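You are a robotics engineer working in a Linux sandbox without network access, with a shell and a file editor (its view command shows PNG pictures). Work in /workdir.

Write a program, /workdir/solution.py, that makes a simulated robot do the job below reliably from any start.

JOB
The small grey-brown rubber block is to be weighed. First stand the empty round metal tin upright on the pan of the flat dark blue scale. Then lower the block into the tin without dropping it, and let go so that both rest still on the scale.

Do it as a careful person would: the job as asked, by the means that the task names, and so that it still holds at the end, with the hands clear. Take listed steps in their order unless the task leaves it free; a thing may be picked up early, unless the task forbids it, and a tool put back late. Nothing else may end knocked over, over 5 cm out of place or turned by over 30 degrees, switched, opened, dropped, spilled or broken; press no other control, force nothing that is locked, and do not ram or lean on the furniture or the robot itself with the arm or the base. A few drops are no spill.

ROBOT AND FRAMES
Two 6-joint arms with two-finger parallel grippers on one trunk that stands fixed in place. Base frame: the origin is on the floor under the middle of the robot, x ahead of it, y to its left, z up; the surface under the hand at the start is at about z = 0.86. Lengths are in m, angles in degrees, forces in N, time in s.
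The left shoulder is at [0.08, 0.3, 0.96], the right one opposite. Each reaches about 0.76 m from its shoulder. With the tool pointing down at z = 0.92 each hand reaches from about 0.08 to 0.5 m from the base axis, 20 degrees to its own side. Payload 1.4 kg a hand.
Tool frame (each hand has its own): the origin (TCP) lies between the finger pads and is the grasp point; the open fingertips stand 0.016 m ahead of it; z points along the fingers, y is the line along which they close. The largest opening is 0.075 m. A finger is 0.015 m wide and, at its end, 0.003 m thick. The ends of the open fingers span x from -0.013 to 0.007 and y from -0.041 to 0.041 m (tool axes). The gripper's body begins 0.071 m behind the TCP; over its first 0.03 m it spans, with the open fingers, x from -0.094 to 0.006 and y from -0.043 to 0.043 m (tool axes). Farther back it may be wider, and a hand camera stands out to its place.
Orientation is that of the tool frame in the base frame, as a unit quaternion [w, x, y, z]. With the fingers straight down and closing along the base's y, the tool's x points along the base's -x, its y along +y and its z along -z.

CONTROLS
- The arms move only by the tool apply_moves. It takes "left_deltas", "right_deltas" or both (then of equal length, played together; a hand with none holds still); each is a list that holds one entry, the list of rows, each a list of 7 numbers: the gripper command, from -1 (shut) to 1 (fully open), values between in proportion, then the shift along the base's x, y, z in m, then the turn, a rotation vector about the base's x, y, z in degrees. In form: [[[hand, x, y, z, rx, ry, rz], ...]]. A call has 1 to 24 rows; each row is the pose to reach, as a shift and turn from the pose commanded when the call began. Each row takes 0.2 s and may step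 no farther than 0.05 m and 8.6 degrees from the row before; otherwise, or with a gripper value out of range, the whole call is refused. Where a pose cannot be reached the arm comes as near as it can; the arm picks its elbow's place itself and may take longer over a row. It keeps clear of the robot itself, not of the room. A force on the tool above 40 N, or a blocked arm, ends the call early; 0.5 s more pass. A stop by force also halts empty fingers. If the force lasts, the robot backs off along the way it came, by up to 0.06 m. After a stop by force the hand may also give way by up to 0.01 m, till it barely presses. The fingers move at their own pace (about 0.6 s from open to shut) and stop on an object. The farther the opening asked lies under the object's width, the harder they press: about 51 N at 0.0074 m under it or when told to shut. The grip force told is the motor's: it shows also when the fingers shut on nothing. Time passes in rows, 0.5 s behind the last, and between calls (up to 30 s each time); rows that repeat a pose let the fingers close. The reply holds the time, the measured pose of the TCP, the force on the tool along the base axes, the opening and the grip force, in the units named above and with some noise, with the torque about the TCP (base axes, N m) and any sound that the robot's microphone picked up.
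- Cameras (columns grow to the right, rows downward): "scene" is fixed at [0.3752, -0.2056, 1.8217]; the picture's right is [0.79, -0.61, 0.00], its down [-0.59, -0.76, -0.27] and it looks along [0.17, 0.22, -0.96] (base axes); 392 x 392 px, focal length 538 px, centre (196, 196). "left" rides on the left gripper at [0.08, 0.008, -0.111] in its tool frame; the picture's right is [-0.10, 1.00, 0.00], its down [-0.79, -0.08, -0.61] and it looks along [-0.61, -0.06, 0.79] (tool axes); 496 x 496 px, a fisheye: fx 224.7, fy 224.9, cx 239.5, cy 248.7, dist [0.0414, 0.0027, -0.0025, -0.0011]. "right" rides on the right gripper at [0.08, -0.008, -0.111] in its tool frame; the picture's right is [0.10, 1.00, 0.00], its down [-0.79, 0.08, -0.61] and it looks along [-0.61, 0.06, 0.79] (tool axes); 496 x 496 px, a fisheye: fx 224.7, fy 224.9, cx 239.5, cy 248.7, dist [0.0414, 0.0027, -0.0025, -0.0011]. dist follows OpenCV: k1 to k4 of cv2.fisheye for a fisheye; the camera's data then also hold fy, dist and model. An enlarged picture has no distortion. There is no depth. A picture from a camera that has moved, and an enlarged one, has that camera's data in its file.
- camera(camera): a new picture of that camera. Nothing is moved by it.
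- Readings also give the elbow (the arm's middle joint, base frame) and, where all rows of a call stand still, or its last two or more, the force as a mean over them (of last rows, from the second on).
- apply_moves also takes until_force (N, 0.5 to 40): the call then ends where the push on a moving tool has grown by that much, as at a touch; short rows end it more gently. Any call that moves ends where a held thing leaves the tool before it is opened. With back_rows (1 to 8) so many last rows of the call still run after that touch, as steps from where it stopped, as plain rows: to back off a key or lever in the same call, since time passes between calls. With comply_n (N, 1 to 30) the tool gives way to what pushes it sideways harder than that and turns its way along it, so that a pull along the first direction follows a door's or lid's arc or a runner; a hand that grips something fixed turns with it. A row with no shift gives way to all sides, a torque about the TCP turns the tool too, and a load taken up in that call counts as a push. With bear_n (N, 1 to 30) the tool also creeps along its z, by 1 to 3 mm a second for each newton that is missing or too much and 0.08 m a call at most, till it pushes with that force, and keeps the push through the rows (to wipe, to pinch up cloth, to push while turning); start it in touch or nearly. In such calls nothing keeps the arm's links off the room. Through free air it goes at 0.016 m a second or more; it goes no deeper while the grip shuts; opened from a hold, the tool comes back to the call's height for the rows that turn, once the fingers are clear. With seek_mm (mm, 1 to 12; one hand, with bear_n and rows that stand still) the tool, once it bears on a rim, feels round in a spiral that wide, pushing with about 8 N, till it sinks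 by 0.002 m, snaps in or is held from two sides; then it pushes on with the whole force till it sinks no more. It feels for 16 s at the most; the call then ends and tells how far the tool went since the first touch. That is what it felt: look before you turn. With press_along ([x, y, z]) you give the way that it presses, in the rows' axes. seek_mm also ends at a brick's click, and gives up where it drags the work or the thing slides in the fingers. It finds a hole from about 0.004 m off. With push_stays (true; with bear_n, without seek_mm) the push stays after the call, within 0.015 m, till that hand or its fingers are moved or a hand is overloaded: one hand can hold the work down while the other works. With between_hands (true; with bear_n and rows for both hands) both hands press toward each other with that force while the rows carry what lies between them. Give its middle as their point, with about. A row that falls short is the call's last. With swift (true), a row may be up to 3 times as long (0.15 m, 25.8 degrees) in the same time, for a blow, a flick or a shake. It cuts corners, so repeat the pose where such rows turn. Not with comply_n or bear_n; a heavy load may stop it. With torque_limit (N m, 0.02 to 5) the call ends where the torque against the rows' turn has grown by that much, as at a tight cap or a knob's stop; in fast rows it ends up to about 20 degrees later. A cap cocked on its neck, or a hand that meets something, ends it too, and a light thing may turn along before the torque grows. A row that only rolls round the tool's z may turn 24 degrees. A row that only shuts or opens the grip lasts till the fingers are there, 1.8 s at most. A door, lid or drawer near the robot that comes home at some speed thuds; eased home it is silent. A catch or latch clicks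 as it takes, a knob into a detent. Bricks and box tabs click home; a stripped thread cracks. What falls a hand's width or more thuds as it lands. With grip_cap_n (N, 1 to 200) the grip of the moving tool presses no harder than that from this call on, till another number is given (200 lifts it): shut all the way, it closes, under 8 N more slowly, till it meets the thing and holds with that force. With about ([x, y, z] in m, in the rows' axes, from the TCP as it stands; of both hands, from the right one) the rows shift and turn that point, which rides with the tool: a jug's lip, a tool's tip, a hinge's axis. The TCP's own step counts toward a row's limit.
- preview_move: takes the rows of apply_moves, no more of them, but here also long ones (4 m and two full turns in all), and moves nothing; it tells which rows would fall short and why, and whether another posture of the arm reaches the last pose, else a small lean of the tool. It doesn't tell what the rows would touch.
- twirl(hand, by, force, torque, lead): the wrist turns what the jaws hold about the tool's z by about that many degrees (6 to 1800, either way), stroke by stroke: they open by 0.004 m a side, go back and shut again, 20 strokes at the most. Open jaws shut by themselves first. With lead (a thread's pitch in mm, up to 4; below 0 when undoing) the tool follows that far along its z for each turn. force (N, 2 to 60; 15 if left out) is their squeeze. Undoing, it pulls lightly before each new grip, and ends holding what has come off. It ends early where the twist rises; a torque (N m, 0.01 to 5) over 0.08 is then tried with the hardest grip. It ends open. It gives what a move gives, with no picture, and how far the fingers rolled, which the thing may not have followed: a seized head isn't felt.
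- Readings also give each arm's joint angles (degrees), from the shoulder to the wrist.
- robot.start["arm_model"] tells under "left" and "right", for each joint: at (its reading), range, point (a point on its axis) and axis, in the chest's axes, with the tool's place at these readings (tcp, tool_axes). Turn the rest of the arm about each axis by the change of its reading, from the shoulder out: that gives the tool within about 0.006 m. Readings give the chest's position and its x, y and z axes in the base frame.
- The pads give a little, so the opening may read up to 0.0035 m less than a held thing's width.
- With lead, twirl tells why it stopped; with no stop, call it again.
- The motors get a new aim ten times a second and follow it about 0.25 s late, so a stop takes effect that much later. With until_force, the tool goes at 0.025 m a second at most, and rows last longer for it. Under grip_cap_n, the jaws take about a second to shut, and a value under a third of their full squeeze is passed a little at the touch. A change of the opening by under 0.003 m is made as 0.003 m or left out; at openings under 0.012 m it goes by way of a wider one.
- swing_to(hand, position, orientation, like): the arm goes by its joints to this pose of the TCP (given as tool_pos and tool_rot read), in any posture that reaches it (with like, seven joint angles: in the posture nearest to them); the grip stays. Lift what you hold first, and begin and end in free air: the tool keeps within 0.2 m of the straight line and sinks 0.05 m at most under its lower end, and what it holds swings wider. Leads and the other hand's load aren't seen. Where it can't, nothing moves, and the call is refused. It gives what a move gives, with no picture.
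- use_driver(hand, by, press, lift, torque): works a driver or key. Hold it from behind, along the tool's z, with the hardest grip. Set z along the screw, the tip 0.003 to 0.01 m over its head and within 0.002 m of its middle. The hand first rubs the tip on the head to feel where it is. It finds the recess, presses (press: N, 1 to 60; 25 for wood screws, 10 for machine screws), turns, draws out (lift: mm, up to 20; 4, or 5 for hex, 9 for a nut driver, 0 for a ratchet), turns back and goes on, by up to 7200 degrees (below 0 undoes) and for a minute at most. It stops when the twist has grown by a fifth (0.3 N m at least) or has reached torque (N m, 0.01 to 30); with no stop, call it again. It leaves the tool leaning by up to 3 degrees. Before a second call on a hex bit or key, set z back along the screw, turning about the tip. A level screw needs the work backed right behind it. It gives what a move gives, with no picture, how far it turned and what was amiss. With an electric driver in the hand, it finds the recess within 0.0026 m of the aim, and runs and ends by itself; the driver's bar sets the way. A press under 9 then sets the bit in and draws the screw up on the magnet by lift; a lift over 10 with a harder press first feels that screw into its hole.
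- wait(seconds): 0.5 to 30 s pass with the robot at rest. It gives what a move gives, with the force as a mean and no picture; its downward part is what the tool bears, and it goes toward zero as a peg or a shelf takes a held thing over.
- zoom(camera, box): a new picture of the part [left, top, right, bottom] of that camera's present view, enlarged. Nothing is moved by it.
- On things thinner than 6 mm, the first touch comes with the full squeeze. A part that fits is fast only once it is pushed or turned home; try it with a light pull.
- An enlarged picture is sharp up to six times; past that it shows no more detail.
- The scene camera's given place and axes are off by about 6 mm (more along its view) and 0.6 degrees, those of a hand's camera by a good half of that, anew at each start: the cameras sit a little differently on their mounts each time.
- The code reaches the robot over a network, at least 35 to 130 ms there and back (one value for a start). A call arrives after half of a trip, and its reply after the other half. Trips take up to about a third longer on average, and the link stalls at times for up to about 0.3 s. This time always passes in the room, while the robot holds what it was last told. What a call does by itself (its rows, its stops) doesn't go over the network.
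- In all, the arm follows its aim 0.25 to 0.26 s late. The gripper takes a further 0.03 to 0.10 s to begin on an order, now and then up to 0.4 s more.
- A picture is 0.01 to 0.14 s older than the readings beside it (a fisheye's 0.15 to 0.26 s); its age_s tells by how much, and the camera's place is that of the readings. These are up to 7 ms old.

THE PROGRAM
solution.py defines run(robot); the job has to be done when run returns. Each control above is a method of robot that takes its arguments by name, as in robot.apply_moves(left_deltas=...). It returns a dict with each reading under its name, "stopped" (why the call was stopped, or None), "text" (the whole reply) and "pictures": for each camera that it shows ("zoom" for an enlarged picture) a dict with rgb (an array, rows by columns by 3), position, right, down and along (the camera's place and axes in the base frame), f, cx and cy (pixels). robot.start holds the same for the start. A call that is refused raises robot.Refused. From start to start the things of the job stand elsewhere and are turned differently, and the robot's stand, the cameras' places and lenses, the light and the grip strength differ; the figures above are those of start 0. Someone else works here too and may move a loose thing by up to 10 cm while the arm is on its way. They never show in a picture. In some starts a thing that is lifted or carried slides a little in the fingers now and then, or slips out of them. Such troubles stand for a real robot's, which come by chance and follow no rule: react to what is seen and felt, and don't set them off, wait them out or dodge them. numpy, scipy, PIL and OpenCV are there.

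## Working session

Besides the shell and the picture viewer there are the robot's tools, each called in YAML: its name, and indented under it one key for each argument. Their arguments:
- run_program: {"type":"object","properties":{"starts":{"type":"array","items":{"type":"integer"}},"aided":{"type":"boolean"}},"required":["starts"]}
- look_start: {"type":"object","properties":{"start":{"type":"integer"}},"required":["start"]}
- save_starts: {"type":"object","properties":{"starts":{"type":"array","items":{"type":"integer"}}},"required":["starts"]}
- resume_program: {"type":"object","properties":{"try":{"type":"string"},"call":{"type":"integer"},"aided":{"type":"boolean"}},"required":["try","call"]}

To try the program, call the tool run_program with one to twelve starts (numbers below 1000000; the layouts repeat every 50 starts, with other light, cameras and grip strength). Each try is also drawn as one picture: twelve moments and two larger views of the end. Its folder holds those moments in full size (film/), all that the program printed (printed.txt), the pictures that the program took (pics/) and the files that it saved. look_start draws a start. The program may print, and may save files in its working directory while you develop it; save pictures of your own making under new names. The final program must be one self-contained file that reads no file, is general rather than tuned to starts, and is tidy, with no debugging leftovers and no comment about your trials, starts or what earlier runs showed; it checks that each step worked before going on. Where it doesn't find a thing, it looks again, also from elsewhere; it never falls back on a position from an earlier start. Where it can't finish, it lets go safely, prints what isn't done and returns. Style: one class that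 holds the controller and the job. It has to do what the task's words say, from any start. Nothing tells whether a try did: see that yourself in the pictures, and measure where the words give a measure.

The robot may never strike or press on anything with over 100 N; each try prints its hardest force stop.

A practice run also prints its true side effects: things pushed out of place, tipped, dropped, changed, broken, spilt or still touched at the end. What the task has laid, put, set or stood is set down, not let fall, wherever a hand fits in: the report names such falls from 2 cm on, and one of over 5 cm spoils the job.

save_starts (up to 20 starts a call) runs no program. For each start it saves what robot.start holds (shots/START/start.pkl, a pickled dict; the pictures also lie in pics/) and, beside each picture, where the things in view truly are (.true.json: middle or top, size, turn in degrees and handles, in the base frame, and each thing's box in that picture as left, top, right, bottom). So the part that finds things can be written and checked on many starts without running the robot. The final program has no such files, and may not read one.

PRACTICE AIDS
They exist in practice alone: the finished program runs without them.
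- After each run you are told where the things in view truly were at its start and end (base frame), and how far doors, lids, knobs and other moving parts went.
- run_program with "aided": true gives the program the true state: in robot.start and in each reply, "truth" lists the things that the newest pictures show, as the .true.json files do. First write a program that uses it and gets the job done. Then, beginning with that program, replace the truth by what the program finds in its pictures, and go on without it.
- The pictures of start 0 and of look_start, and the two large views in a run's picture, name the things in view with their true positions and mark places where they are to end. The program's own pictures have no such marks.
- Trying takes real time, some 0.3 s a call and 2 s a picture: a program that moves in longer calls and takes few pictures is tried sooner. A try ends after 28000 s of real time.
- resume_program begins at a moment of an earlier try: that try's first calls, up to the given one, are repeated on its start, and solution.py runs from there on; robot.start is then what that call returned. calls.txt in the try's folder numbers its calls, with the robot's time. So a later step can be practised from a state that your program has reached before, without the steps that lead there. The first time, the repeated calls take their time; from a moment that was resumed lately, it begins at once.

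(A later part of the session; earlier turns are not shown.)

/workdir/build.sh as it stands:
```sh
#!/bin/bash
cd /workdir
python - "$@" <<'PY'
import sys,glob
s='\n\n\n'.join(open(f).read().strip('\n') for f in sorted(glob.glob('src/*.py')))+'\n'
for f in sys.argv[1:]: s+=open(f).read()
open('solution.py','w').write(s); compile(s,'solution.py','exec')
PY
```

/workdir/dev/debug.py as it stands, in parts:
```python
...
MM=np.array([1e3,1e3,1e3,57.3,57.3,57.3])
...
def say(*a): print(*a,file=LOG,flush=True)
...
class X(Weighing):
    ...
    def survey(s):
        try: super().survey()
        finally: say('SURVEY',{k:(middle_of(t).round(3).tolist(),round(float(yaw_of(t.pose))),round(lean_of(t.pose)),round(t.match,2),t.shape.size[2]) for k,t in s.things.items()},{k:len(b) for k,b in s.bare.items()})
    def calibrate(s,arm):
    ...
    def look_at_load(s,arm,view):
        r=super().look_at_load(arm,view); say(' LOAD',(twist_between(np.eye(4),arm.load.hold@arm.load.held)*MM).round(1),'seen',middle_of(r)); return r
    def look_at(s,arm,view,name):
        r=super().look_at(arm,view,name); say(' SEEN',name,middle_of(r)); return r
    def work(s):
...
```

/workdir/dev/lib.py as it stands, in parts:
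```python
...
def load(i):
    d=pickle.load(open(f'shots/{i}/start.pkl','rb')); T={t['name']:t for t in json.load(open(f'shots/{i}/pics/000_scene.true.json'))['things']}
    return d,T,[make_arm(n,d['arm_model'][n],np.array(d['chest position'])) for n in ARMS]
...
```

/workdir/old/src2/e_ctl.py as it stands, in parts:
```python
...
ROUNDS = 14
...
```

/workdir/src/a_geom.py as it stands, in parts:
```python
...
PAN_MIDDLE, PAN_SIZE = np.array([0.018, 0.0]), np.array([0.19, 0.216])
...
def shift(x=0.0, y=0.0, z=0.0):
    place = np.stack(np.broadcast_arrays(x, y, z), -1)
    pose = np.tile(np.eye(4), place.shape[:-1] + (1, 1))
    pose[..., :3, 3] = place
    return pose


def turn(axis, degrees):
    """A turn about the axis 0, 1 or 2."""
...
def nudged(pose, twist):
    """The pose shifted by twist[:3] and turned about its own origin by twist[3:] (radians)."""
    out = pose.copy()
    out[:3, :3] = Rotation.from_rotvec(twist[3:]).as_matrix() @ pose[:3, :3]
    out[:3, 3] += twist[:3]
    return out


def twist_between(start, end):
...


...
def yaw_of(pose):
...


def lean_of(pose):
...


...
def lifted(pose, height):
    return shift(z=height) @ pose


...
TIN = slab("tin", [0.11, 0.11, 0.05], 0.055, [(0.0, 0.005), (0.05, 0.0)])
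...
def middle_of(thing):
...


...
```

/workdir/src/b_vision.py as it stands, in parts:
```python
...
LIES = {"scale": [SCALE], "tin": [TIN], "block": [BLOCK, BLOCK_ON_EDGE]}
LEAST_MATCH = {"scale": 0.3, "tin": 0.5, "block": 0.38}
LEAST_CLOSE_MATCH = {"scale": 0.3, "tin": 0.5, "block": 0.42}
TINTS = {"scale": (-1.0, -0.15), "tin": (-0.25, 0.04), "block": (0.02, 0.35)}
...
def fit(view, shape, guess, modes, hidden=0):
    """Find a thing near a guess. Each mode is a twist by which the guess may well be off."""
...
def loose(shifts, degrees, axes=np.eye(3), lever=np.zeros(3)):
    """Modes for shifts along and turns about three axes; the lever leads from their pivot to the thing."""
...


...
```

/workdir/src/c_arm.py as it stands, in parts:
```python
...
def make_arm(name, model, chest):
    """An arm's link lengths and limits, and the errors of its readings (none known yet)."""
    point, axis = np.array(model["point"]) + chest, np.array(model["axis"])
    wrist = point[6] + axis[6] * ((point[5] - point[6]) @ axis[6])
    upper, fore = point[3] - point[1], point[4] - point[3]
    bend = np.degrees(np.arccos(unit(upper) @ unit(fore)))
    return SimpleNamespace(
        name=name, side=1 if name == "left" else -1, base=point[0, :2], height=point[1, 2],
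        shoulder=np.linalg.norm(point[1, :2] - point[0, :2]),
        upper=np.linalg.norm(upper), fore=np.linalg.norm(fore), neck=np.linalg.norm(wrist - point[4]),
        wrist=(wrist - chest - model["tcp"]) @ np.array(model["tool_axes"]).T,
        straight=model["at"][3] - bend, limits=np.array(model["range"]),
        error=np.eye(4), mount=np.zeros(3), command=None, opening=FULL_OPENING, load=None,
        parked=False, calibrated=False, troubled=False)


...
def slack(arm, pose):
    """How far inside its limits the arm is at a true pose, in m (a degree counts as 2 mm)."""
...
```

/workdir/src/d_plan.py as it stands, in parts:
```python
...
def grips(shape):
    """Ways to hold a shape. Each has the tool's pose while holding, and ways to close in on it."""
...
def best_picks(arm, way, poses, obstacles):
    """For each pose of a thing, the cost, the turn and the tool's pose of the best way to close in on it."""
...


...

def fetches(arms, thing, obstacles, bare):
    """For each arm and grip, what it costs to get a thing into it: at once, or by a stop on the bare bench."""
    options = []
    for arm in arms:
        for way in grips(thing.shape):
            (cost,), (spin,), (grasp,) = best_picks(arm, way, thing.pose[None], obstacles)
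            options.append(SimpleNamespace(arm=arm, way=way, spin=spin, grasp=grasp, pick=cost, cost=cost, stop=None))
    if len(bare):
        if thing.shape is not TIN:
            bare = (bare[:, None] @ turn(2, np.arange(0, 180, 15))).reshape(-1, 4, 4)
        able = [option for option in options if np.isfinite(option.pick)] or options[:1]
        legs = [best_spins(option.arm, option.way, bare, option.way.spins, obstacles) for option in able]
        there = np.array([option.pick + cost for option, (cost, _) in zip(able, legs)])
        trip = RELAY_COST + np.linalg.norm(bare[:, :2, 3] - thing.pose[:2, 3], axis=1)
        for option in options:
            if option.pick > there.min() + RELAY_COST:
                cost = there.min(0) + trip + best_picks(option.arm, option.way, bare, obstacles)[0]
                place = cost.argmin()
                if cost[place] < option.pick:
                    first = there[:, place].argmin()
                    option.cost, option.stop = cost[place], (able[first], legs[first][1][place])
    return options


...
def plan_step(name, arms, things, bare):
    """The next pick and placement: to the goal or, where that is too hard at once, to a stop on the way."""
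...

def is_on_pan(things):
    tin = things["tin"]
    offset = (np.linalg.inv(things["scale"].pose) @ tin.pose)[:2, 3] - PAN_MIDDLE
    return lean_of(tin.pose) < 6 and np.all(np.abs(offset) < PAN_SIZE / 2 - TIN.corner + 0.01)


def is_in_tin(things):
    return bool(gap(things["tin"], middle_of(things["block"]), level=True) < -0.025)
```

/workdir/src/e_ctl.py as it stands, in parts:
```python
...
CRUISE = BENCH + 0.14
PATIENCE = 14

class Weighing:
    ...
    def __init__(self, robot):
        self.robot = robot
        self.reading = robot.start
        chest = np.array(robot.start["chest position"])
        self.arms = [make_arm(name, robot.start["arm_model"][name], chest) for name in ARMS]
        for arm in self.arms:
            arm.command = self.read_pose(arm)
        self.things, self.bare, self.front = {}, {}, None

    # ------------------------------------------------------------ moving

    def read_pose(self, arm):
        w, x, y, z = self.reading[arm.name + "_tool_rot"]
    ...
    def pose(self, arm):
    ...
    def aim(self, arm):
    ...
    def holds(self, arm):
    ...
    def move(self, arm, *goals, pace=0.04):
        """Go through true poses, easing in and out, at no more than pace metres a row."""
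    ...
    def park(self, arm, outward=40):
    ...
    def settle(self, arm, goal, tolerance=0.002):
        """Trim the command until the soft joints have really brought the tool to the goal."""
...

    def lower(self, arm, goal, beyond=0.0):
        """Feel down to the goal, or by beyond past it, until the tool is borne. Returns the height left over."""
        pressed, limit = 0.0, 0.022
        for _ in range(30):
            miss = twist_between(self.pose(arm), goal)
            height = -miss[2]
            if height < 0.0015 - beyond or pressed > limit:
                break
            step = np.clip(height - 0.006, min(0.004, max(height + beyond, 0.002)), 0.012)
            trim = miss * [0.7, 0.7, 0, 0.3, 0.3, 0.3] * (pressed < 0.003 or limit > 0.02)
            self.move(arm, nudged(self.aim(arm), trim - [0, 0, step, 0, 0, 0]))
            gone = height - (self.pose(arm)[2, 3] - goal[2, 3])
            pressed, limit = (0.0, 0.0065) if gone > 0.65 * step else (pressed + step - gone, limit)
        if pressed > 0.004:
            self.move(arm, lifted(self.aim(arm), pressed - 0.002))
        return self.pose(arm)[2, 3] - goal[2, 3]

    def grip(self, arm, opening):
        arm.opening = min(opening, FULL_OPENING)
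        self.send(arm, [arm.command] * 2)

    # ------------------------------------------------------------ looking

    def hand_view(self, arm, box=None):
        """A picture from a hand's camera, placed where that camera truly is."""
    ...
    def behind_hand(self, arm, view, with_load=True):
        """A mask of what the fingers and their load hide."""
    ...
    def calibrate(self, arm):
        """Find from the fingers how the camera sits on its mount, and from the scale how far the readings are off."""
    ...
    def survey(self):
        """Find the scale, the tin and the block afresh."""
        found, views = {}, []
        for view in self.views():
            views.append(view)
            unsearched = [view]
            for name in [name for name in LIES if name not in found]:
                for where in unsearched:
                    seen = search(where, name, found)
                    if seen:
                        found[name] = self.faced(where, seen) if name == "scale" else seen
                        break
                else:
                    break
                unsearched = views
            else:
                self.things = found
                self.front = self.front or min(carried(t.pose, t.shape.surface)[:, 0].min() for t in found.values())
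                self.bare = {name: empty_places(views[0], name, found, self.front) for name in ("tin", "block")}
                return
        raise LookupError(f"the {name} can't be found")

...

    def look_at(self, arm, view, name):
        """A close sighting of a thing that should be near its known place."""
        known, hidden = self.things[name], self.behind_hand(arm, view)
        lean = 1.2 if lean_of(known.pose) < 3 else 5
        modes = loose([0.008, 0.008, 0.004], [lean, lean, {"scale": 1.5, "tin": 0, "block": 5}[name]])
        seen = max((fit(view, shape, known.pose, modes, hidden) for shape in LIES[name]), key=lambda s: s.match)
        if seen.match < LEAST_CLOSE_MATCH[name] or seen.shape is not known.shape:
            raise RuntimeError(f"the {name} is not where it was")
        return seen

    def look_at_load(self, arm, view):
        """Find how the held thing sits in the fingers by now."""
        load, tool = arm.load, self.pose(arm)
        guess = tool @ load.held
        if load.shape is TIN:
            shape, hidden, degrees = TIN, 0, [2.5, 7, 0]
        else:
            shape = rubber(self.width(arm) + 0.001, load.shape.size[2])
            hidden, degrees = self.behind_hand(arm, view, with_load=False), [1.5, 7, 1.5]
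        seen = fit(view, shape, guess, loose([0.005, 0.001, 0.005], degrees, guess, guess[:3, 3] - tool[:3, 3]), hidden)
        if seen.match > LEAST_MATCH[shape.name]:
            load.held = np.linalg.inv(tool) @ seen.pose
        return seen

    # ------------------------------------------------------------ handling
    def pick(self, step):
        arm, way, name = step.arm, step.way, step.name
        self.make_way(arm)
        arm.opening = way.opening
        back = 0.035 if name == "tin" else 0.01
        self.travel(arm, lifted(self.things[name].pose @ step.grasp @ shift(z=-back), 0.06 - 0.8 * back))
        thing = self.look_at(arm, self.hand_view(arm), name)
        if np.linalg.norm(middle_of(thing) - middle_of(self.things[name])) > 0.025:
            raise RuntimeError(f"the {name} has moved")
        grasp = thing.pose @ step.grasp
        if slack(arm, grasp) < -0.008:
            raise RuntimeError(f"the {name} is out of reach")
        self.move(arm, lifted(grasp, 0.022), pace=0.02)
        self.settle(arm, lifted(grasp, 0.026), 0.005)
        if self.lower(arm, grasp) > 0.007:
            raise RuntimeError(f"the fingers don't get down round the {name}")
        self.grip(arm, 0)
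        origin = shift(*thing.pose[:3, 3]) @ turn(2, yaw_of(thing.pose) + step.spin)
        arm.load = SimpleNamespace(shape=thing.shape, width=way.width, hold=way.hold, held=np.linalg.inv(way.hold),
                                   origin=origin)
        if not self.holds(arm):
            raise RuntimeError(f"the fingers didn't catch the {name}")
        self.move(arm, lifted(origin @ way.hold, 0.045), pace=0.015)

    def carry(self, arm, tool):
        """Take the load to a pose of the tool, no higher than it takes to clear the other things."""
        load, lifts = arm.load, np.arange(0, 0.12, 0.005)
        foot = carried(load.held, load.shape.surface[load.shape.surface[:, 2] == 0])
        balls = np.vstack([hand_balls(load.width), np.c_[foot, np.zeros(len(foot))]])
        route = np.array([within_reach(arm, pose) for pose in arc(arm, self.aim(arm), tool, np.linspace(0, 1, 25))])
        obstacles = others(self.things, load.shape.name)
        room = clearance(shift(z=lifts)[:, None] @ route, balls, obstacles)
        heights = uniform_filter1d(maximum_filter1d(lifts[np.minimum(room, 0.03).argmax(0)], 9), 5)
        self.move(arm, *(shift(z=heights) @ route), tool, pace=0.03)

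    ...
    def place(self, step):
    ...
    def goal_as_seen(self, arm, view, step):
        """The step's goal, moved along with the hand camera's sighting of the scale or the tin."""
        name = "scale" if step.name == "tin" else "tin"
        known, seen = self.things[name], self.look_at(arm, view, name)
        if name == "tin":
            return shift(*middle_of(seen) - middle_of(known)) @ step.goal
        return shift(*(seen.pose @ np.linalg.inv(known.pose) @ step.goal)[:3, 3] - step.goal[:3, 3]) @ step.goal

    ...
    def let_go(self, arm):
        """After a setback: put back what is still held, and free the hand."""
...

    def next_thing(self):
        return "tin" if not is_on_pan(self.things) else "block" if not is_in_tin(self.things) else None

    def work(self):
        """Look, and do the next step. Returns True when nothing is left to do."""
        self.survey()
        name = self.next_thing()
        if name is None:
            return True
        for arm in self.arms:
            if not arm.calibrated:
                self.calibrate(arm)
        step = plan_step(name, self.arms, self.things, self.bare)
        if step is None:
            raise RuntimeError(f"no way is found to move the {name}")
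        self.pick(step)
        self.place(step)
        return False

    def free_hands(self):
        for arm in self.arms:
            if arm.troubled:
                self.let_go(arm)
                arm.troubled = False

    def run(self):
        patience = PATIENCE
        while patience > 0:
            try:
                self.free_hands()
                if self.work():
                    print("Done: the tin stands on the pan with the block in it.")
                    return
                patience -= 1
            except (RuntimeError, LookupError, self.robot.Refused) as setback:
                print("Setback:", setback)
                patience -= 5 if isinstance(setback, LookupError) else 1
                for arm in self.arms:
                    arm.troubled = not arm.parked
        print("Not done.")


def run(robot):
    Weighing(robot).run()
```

```bash
cd /workdir && awk '/STEP block/{c++} c==1' runs/008_start5/dbg.txt | cut -c1-210 | head -24; echo; awk '/STEP block/{c++} c==2' runs/008_start7/dbg.txt | cut -c1-210 | head -50; awk '/STEP block/{c++} c==1' runs/008_start7/dbg.txt | cut -c1-210 | head -10;  awk '/STEP block/{c++} c==2' runs/008_start0/dbg.txt | cut -c1-210 | head -10; grep SURVEY runs/008_start0/dbg.txt
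```

```text
STEP block right c3.8 tilt25 lean0 final False goal[ 0.44 -0.09  0.86] sl91/64
  [34 61s] send14 r w0.075 F[3.1, -0.3, 2.4] tcp[ 0.473 -0.232  0.948] lag[-0.4 -1.9  5.6] sl65 tin[0.544, 0.102, 0.907]t0f0.882 block[0.479, -0.235, 0.871]t0f0.86
     fit 8 block m0.60 sh1.00 su1.1 [ 3.   8.4  0.2  0.1 -0.2 -0.2]
     fit 8 block m0.18 sh1.00 su1.4 [ 9.3 -2.   0.8 -0.6 -0.3  2.5]
 SEEN block [ 0.481 -0.218  0.871]
  [36 63s] send5 r w0.075 F[0.1, -1.2, 1.9] tcp[ 0.482 -0.221  0.91 ] lag[ 1.9 -1.9  6.4] sl82 tin[0.544, 0.102, 0.907]t0f0.882 block[0.434, -0.21, 0.871]t0f0.86
 LOWER to [ 0.479 -0.219  0.882]
  [37 64s] send3 r w0.075 F[2.2, -0.5, 4.3] tcp[ 0.48  -0.219  0.9  ] lag[ 1.9 -1.2  8.3] sl87 tin[0.544, 0.102, 0.907]t0f0.882 block[0.434, -0.21, 0.871]t0f0.86
  [38 65s] send3 r w0.075 F[3.2, -1.4, 9.7] tcp[ 0.481 -0.219  0.899] lag[ 2.5 -1.  19.3] sl92 tin[0.544, 0.102, 0.907]t0f0.882 block[0.434, -0.21, 0.871]t0f0.859
  [39 67s] send3 r w0.075 F[-0.8, -2.3, 5.0] tcp[ 0.481 -0.219  0.899] lag[ 2.1 -1.1 10.7] sl89 tin[0.544, 0.102, 0.907]t0f0.882 block[0.435, -0.21, 0.871]t0f0.86
 LOWERED [ 1.9  0.2 17.7  0.3 -1.3  0.1]
SETBACK the fingers don't get down round the block
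  [40 68s] send2 r w0.075 F[-0.9, -1.5, 4.0] tcp[ 0.481 -0.219  0.899] lag[ 2.2 -1.1 10.7] sl89 tin[0.544, 0.102, 0.907]t0f0.882 block[0.435, -0.21, 0.871]t0f0.86
  [41 70s] send8 r w0.075 F[-0.6, -0.1, -2.6] tcp[ 0.477 -0.219  0.958] lag[ 0.1  0.8 -8.1] sl56 tin[0.544, 0.102, 0.907]t0f0.882 block[0.435, -0.21, 0.871]t0f0.86
  [42 73s] send13 r w0.075 F[2.2, -1.9, 2.7] tcp[ 0.279 -0.48   1.029] lag[ 4.   0.1 -1.2] sl32 tin[0.544, 0.102, 0.907]t0f0.882 block[0.435, -0.21, 0.871]t0f0.86
SURVEY {'scale': ([0.529, 0.109, 0.871], 0, 0, np.float64(0.58), np.float64(0.022)), 'tin': ([0.542, 0.11, 0.907], 0, 0, np.float64(0.65), np.float64(0.05)), 'block': ([0.433, -0.201, 0.871], 39, 0, np.float64(

STEP block left c4.0 tilt46 lean0 final False goal[ 0.42 -0.07  0.86] sl16/117
  [39 78s] send25 l w0.075 F[-0.5, 1.6, 1.5] tcp[ 0.368 -0.237  0.946] lag[ 0.5 -1.1  7.1] sl5 tin[0.54, 0.129, 0.907]t0f0.882 block[0.381, -0.244, 0.871]t0f0.86
     fit 10 block m0.49 sh1.00 su2.0 [12.5  7.2  3.6 -0.4 -0.1  0. ]
     fit 10 block m0.11 sh1.00 su2.1 [-2.1 12.2 -5.4 -0.3  0.1  0.9]
 SEEN block [ 0.382 -0.233  0.875]
  [41 80s] send4 l w0.075 F[4.3, -6.6, 1.6] tcp[ 0.385 -0.236  0.915] lag[ 0.5 -0.1  9. ] sl10 tin[0.54, 0.129, 0.907]t0f0.882 block[0.381, -0.244, 0.871]t0f0.86
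 LOWER to [ 0.384 -0.235  0.884]
  [42 81s] send3 l w0.075 F[-0.8, -1.5, 1.5] tcp[ 0.384 -0.236  0.902] lag[ 0.4 -0.8  8.6] sl13 tin[0.54, 0.129, 0.907]t0f0.882 block[0.381, -0.244, 0.871]t0f0.86
  [43 83s] send3 l w0.075 F[-0.3, -0.4, 1.1] tcp[ 0.384 -0.236  0.889] lag[ 0.1 -0.6  7.3] sl16 tin[0.54, 0.129, 0.907]t0f0.882 block[0.381, -0.244, 0.871]t0f0.86
  [44 84s] send3 l w0.075 F[0.2, -1.3, 1.5] tcp[ 0.384 -0.235  0.885] lag[-0.5 -0.   6.9] sl17 tin[0.54, 0.129, 0.907]t0f0.882 block[0.381, -0.244, 0.871]t0f0.86
 LOWERED [-0.7  0.6  0.9 -0.2 -0.1  0.1]
  [45 86s] send2 l w0.0462 F[-1.7, 2.4, 1.7] tcp[ 0.383 -0.235  0.884] lag[-1.  -0.1  6.8] sl17 tin[0.54, 0.129, 0.907]t0f0.882 block[0.38, -0.244, 0.871]t0f0.86
  [46 87s] send6 l w0.0462 F[-5.4, 7.0, -2.5] tcp[ 0.382 -0.234  0.929] lag[-1.8  1.3  0.3] sl2 tin[0.54, 0.129, 0.907]t0f0.882 block[0.38, -0.243, 0.915]t1f0.904
  [47 90s] send8 l w0.0462 F[3.4, -4.8, -0.4] tcp[ 0.42  -0.073  0.908] lag[ -2.5  -0.1 -10. ] sl103 tin[0.54, 0.129, 0.907]t0f0.882 block[0.419, -0.08, 0.896]t2f0.883
     fit 11 block m0.63 sh0.81 su0.4 [ 0.2 -0.6 -0.6  0.1  0.1 -0. ]
 LOAD [ 0.6 -0.3 -0.6  0.   0.1 -0. ] seen [ 0.418 -0.07   0.898]
 LOWER to [ 0.422 -0.072  0.881]
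  [49 91s] send3 l w0.0462 F[2.4, -1.8, -1.3] tcp[ 0.422 -0.071  0.898] lag[-2.1  1.3 -8. ] sl110 tin[0.54, 0.129, 0.907]t0f0.882 block[0.422, -0.078, 0.886]t1f0.874
  [50 92s] send3 l w0.0462 F[0.6, -0.3, 0.0] tcp[ 0.423 -0.072  0.895] lag[-1.7  1.   0.2] sl114 tin[0.54, 0.129, 0.907]t0f0.882 block[0.422, -0.078, 0.884]t0f0.872
  [51 94s] send3 l w0.0462 F[-0.2, 0.9, -2.2] tcp[ 0.421 -0.071  0.895] lag[-2.9  1.3 -6.2] sl112 tin[0.54, 0.129, 0.907]t0f0.882 block[0.422, -0.078, 0.883]t1f0.872
 LOWERED [-0.9  0.3 14.1  0.4  0.1 -0.4]
  [52 95s] send4 l w0.0462 F[3.0, -2.5, -2.7] tcp[ 0.42  -0.069  0.915] lag[ -2.7   2.9 -14.1] sl100 tin[0.54, 0.129, 0.907]t0f0.882 block[0.42, -0.075, 0.902]t2f0.89
     fit 12 block m0.61 sh0.82 su0.7 [-0.4 -0.4 -0.   0.1 -0.1  0.1]
 LOAD [ 0.6 -0.9 -0.6  0.2  0.2  0.1] seen [ 0.417 -0.067  0.905]
 LOWER to [ 0.423 -0.071  0.881]
  [54 97s] send3 l w0.0462 F[1.1, -1.4, 0.1] tcp[ 0.423 -0.073  0.917] lag[-1.4  0.6  0.5] sl104 tin[0.54, 0.129, 0.907]t0f0.882 block[0.424, -0.08, 0.906]t1f0.894
  [55 98s] send3 l w0.0462 F[0.7, -1.2, 0.9] tcp[ 0.423 -0.072  0.908] lag[-0.7  0.1  3.1] sl110 tin[0.54, 0.129, 0.907]t0f0.882 block[0.423, -0.079, 0.896]t0f0.885
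  [56 99s] send3 l w0.0462 F[-0.1, -0.2, 0.1] tcp[ 0.422 -0.071  0.895] lag[-1.3  0.3  2.4] sl115 tin[0.54, 0.129, 0.907]t0f0.882 block[0.422, -0.078, 0.884]t0f0.872
  [57 101s] send3 l w0.0462 F[0.3, -0.4, 1.5] tcp[ 0.423 -0.072  0.886] lag[-1.2 -0.1  1.5] sl118 tin[0.54, 0.129, 0.907]t0f0.882 block[0.423, -0.079, 0.874]t0f0.863
  [58 102s] send3 l w0.0462 F[-0.5, 0.0, 1.5] tcp[ 0.422 -0.07   0.883] lag[-1.4  0.8  2.2] sl120 tin[0.54, 0.129, 0.907]t0f0.882 block[0.422, -0.077, 0.871]t0f0.86
  [59 103s] send3 l w0.0462 F[-1.2, 0.8, 2.3] tcp[ 0.424 -0.072  0.882] lag[-0.2 -0.1  5.8] sl121 tin[0.54, 0.129, 0.907]t0f0.882 block[0.424, -0.079, 0.871]t0f0.86
  [60 104s] send3 l w0.0462 F[0.6, -0.6, 4.4] tcp[ 0.424 -0.072  0.882] lag[-0.2 -0.4  9.7] sl122 tin[0.54, 0.129, 0.907]t0f0.882 block[0.424, -0.079, 0.871]t0f0.86
  [61 105s] send3 l w0.0462 F[1.1, -1.0, 2.1] tcp[ 0.424 -0.072  0.882] lag[-0.2 -0.4  4.5] sl120 tin[0.54, 0.129, 0.907]t0f0.882 block[0.424, -0.079, 0.871]t0f0.86
 LOWERED [ 1.1 -1.1  1.6 -0.3 -0.4 -0. ]
  [62 107s] send2 l w0.0582 F[0.4, -2.2, 1.6] tcp[ 0.424 -0.072  0.882] lag[-0.5 -0.4  3.9] sl120 tin[0.54, 0.129, 0.907]t0f0.882 block[0.424, -0.079, 0.871]t0f0.86
  [63 109s] send8 l w0.0582 F[0.4, -0.3, -2.9] tcp[ 0.419 -0.068  0.944] lag[-1.2 -0.5 -9.3] sl95 tin[0.54, 0.129, 0.907]t0f0.882 block[0.424, -0.079, 0.871]t0f0.86
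  [64 114s] send20 l w0.0582 F[2.1, 0.9, 1.4] tcp[0.278 0.484 1.029] lag[ 3.5  4.3 -0.9] sl34 tin[0.54, 0.129, 0.907]t0f0.882 block[0.424, -0.079, 0.871]t0f0.86
SURVEY {'scale': ([0.523, 0.13, 0.871], 0, 0, np.float64(0.6), np.float64(0.022)), 'tin': ([0.531, 0.132, 0.907], 0, 0, np.float64(0.64), np.float64(0.05)), 'block': ([0.415, -0.076, 0.871], -45, 0, np.float64(
STEP block left c1.9 tilt34 lean0 final True goal[0.531 0.132 0.886] sl27/75
  [32 61s] send22 l w0.075 F[0.1, 0.3, 1.7] tcp[ 0.396 -0.142  0.951] lag[-0.1 -0.1 10. ] sl10 tin[0.54, 0.129, 0.907]t0f0.882 block[0.393, -0.205, 0.871]t0f0.86
     fit 8 block m0.53 sh1.00 su4.1 [ -4.9 -31.4   3.9  -0.1  -0.   -1. ]
     fit 8 block m0.21 sh1.00 su2.0 [-10.4   6.9  -4.8   0.1  -0.   -0.4]
 SEEN block [ 0.394 -0.178  0.875]
SETBACK the block has moved
  [34 63s] send2 l w0.075 F[-0.3, 1.3, 1.9] tcp[ 0.396 -0.142  0.951] lag[-0.1 -0.   9.8] sl10 tin[0.54, 0.129, 0.907]t0f0.882 block[0.381, -0.244, 0.871]t0f0.86
  [35 65s] send8 l w0.075 F[1.4, -2.5, 0.5] tcp[ 0.378 -0.116  1.012] lag[ 2.5 -2.  -6.1] sl1 tin[0.54, 0.129, 0.907]t0f0.882 block[0.381, -0.244, 0.871]t0f0.86
  [36 70s] send20 l w0.075 F[2.7, 1.3, 1.0] tcp[0.277 0.483 1.028] lag[ 2.3  3.  -2.5] sl34 tin[0.54, 0.129, 0.907]t0f0.882 block[0.381, -0.244, 0.871]t0f0.86
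SURVEY {'scale': ([0.523, 0.13, 0.871], 0, 0, np.float64(0.6), np.float64(0.022)), 'tin': ([0.531, 0.132, 0.907], 0, 0, np.float64(0.64), np.float64(0.05)), 'block': ([0.37, -0.24, 0.871], -60, 0, np.float64(0.
STEP block left c5.3 tilt42 lean0 final True goal[0.582 0.08  0.886] sl17/45
  [57 102s] send21 l w0.0751 F[-6.9, 7.2, -1.5] tcp[ 0.495 -0.107  0.947] lag[-1.1  0.7  7.4] sl5 tin[0.588, 0.084, 0.907]t0f0.882 block[0.458, -0.081, 0.871]t0f0.86
     fit 11 block m0.59 sh1.00 su3.8 [-23.   18.8   1.3  -0.5  -0.4   1.1]
     fit 11 block m0.13 sh1.00 su4.1 [-14.7  26.3  -5.2   0.2  -0.6  -2.8]
 SEEN block [ 0.477 -0.092  0.872]
SETBACK the block has moved
  [59 103s] send2 l w0.0751 F[-4.0, 4.7, -0.8] tcp[ 0.495 -0.107  0.947] lag[-1.1  0.6  7.5] sl5 tin[0.588, 0.084, 0.907]t0f0.882 block[0.456, -0.08, 0.871]t0f0.86
  [60 105s] send8 l w0.0751 F[1.6, -1.4, -0.4] tcp[ 0.47  -0.084  1.007] lag[ 2.8 -0.6 -8.4] sl2 tin[0.588, 0.084, 0.907]t0f0.882 block[0.456, -0.08, 0.871]t0f0.86
  [61 110s] send19 l w0.0751 F[3.1, 1.6, 1.1] tcp[0.279 0.482 1.03 ] lag[4.6 1.7 0.3] sl32 tin[0.588, 0.084, 0.907]t0f0.882 block[0.456, -0.08, 0.871]t0f0.86
SURVEY {'scale': ([0.578, 0.08, 0.871], 0, 0, np.float64(0.57), np.float64(0.022)), 'tin': ([0.582, 0.08, 0.907], 0, 0, np.float64(0.73), np.float64(0.05)), 'block': ([0.453, -0.08, 0.871], -29, 0, np.float64(0
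SURVEY {'scale': ([0.578, 0.08, 0.871], 0, 0, np.float64(0.57), np.float64(0.022)), 'tin': ([0.643, -0.147, 0.885], 0, 0, np.float64(0.76), np.float64(0.05)), 'block': ([0.503, -0.107, 0.871], -79, 0, np.float64(0.53), np.float64(0.022))} {'tin': 15, 'block': 15}
SURVEY {'scale': ([0.578, 0.08, 0.871], 0, 0, np.float64(0.57), np.float64(0.022)), 'tin': ([0.582, 0.08, 0.907], 0, 0, np.float64(0.73), np.float64(0.05)), 'block': ([0.503, -0.107, 0.871], -79, 0, np.float64(0.54), np.float64(0.022))} {'tin': 15, 'block': 48}
SURVEY {'scale': ([0.578, 0.08, 0.871], 0, 0, np.float64(0.57), np.float64(0.022)), 'tin': ([0.582, 0.08, 0.907], 0, 0, np.float64(0.74), np.float64(0.05)), 'block': ([0.5, -0.111, 0.871], -30, 0, np.float64(0.51), np.float64(0.022))} {'tin': 15, 'block': 48}
SURVEY {'scale': ([0.578, 0.08, 0.871], 0, 0, np.float64(0.57), np.float64(0.022)), 'tin': ([0.582, 0.08, 0.907], 0, 0, np.float64(0.73), np.float64(0.05)), 'block': ([0.453, -0.08, 0.871], -29, 0, np.float64(0.5), np.float64(0.022))} {'tin': 30, 'block': 48}
SURVEY {'scale': ([0.578, 0.08, 0.871], 0, 0, np.float64(0.57), np.float64(0.022)), 'tin': ([0.586, 0.082, 0.907], 0, 0, np.float64(0.78), np.float64(0.05)), 'block': ([0.581, 0.082, 0.897], -23, 0, np.float64(0.52), np.float64(0.022))} {'tin': 35, 'block': 48}
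```

```bash
cd /workdir && python - <<'E'
p='src/b_vision.py'; s=open(p).read()
s=s.replace('LEAST_CLOSE_MATCH = {"scale": 0.3, "tin": 0.5, "block": 0.42}','LEAST_CLOSE_MATCH = {"scale": 0.3, "tin": 0.45, "block": 0.3}')
open(p,'w').write(s)

p='src/d_plan.py'; s=open(p).read()
s=s.replace('''def fetches(arms, thing, obstacles, bare):
    """For each arm and grip, what it costs to get a thing into it: at once, or by a stop on the bare bench."""
    options = []
    for arm in arms:
        for way in grips(thing.shape):
            (cost,), (spin,), (grasp,) = best_picks(arm, way, thing.pose[None], obstacles)
''','''def fetches(arms, thing, obstacles, bare):
    """For each arm and grip, what it costs to get a thing into it: at once, or by a stop on the bare bench."""
    options = []
    for arm in arms:
        for way in grips(thing.shape):
            (cost,), (spin,), (grasp,) = best_picks(arm, way, thing.pose[None], obstacles)
            cost += sum(0.5 + (tilt == way.tilt) for name, tilt in arm.failures if name == thing.shape.name)
''')
old=s[s.index('def is_on_pan('):s.index('def is_in_tin(')]
s=s.replace(old,'''def off_middle(scale, pose):
    """How far a pose lies from the middle of the pan, along the scale's sides."""
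    return np.abs((np.linalg.inv(scale.pose) @ pose)[:2, 3] - PAN_MIDDLE)


def is_on_pan(things):
    tin = things["tin"]
    return lean_of(tin.pose) < 6 and np.all(off_middle(things["scale"], tin.pose) < PAN_SIZE / 2 - TIN.corner + 0.01)


''')
open(p,'w').write(s)

p='src/c_arm.py'; s=open(p).read()
s=s.replace("parked=False, calibrated=False, troubled=False)","parked=False, calibrated=False, troubled=False, failures=[])")
open(p,'w').write(s)

p='src/e_ctl.py'; s=open(p).read()
s=s.replace('''        self.things, self.bare, self.front = {}, {}, None
''','''        self.things, self.bare, self.front = {}, {}, None
        self.leeway = 0.03  # how far from the pan's middle the empty tin may be left standing
        self.undone = ["tin", "block"]
        self.vain_surveys = 0
''')
old=s[s.index('    def lower('):s.index('    def grip(')]
s=s.replace(old,'''    def lower(self, arm, goal, beyond=0.0):
        """Feel down to the goal, or by beyond past it, until the tool is borne. Returns the height left over.

        The joints stick, most of all when they start, so a touch that comes early has to be a firmer one.
        """
        pressed, started = 0.0, False
        for _ in range(30):
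            miss = twist_between(self.pose(arm), goal)
            height = -miss[2]
            limit = np.interp(height, [0.004, 0.01], [0.0065, 0.014]) if started else 0.022
            if height < 0.0015 - beyond or pressed > limit:
                break
            step = np.clip(height - 0.006, min(0.004, max(height + beyond, 0.002)), 0.012)
            step = min(step, max(limit - pressed, 0.004))
            trim = miss * [0.7, 0.7, 0, 0.3, 0.3, 0.3] * (pressed < 0.003 or not started)
            self.move(arm, nudged(self.aim(arm), trim - [0, 0, step, 0, 0, 0]))
            gone = height - (self.pose(arm)[2, 3] - goal[2, 3])
            pressed, started = (0.0, True) if gone > 0.65 * step else (pressed + step - gone, started)
        if pressed > 0.004:
            self.move(arm, lifted(self.aim(arm), pressed - 0.002))
        return self.pose(arm)[2, 3] - goal[2, 3]

''')
s=s.replace('''                self.things = found
''','''                self.things, self.vain_surveys = found, 0
''')
s=s.replace('''        raise LookupError(f"the {name} can't be found")''','''        self.vain_surveys += 1
        raise RuntimeError(f"the {name} can't be found")''')
old=s[s.index('    def look_at(self'):s.index('    def look_at_load(')]
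s=s.replace(old,'''    def look_at(self, arm, view, known, stray):
        """A close sighting of a thing, which has to lie within stray of where it was seen before."""
        name, hidden = known.shape.name, self.behind_hand(arm, view)
        lean = 1.2 if lean_of(known.pose) < 3 else 5
        modes = loose([0.008, 0.008, 0.004], [lean, lean, {"scale": 1.5, "tin": 0, "block": 5}[name]])
        seen = max((fit(view, shape, known.pose, modes, hidden) for shape in LIES[name]), key=lambda s: s.match)
        if (seen.match < LEAST_CLOSE_MATCH[name] or seen.shape is not known.shape
                or np.linalg.norm(middle_of(seen) - middle_of(known)) > stray):
            raise RuntimeError(f"the {name} is not where it was")
        return seen

''')
s=s.replace('''        if seen.match > LEAST_MATCH[shape.name]:
            load.held = np.linalg.inv(tool) @ seen.pose
        return seen
''','''        if seen.match < LEAST_CLOSE_MATCH[shape.name]:
            raise RuntimeError(f"the {shape.name} doesn't sit right in the fingers")
        load.held = np.linalg.inv(tool) @ seen.pose
''')
old=s[s.index('        thing = self.look_at(arm, self.hand_view(arm), name)'):s.index('    def carry(')]
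s=s.replace(old,'''        thing = self.look_at(arm, self.hand_view(arm), self.things[name], 0.028)
        grasp = thing.pose @ step.grasp
        if slack(arm, grasp) < -0.008:
            raise RuntimeError(f"the {name} is out of reach")
        self.move(arm, lifted(grasp, 0.022), pace=0.02)
        self.settle(arm, lifted(grasp, 0.026), 0.005)
        self.look_at(arm, self.hand_view(arm), thing, 0.009)
        if self.lower(arm, grasp) > 0.007:
            raise RuntimeError(f"the fingers don't get down round the {name}")
        self.grip(arm, 0)
        origin = shift(*thing.pose[:3, 3]) @ turn(2, yaw_of(thing.pose) + step.spin)
        arm.load = SimpleNamespace(shape=thing.shape, width=way.width, hold=way.hold, held=np.linalg.inv(way.hold),
                                   origin=origin)
        if not self.holds(arm):
            raise RuntimeError(f"the fingers didn't catch the {name}")
        self.move(arm, lifted(origin @ way.hold, 0.03), pace=0.015)
        self.look_at_load(arm, self.hand_view(arm))

''')
s=s.replace('''        known, seen = self.things[name], self.look_at(arm, view, name)
''','''        known = self.things[name]
        seen = self.look_at(arm, view, known, 0.035)
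''')
old=s[s.index('    def next_thing('):s.index('def run(robot):')]
s=s.replace(old,'''    def work(self):
        """Look at how things stand, and do the next step."""
        self.free_hands()
        self.survey()
        things = self.things
        self.undone = ["tin"] * (not is_on_pan(things)) + ["block"] * (not is_in_tin(things))
        if not self.undone:
            return
        for arm in self.arms:
            if not arm.calibrated:
                self.calibrate(arm)
        step = None
        if self.undone == ["block"] and np.linalg.norm(off_middle(things["scale"], things["tin"].pose)) > self.leeway:
            step = plan_step("tin", self.arms, things, self.bare)
        step = step or plan_step(self.undone[0], self.arms, things, self.bare)
        if step is None:
            raise RuntimeError(f"no way is found to move the {self.undone[0]}")
        step.arm.failures.append((step.name, step.way.tilt))
        self.pick(step)
        self.place(step)
        step.arm.failures.pop()
        if step.name == "tin" and step.final:
            self.leeway = np.linalg.norm(off_middle(things["scale"], step.goal)) + 0.02

    def free_hands(self):
        for arm in self.arms:
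            if arm.troubled:
                self.let_go(arm)
                arm.troubled = False
        for arm in self.arms:
            self.park(arm)

    def attempt(self, action):
        try:
            action()
            return True
        except (RuntimeError, self.robot.Refused) as setback:
            print("Setback:", setback)
            for arm in self.arms:
                arm.troubled = not arm.parked
            return False

    def run(self):
        for _ in range(ROUNDS):
            self.attempt(self.work)
            if not self.undone or self.vain_surveys == 2:
                break
        if not any(self.attempt(self.free_hands) for _ in range(3)):
            print("Not done: the hands are not clear.")
        for name in self.undone:
            print(f"Not done: the {name} was not seen to rest", "on the pan." if name == "tin" else "in the tin.")
        if not self.undone:
            print("The tin stands on the pan, with the block in it.")


''').replace("PATIENCE = 14","ROUNDS = 16")
open(p,'w').write(s)

p='dev/debug.py'; s=open(p).read()
s=s.replace('''        r=super().look_at_load(arm,view); say(' LOAD',(twist_between(np.eye(4),arm.load.hold@arm.load.held)*MM).round(1),'seen',middle_of(r)); return r''','''        super().look_at_load(arm,view); say(' LOAD',(twist_between(np.eye(4),arm.load.hold@arm.load.held)*MM).round(1),'seen',middle_of(SimpleNamespace(shape=arm.load.shape,pose=s.pose(arm)@arm.load.held)))''')
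s=s.replace('''    def look_at(s,arm,view,name):
        r=super().look_at(arm,view,name); say(' SEEN',name,middle_of(r)); return r''','''    def look_at(s,arm,view,known,stray):
        r=super().look_at(arm,view,known,stray); say(' SEEN',known.shape.name,middle_of(r),'off %.0f'%(1e3*np.linalg.norm(middle_of(r)-middle_of(known))),stray); return r''')
s=s.replace("round(t.match,2),t.shape.size[2])","round(float(t.match),2),float(t.shape.size[2]))").replace("round(lean_of(t.pose))","round(float(lean_of(t.pose)))")
open(p,'w').write(s)
E
./build.sh dev/debug.py
```

```text
(no output)
```

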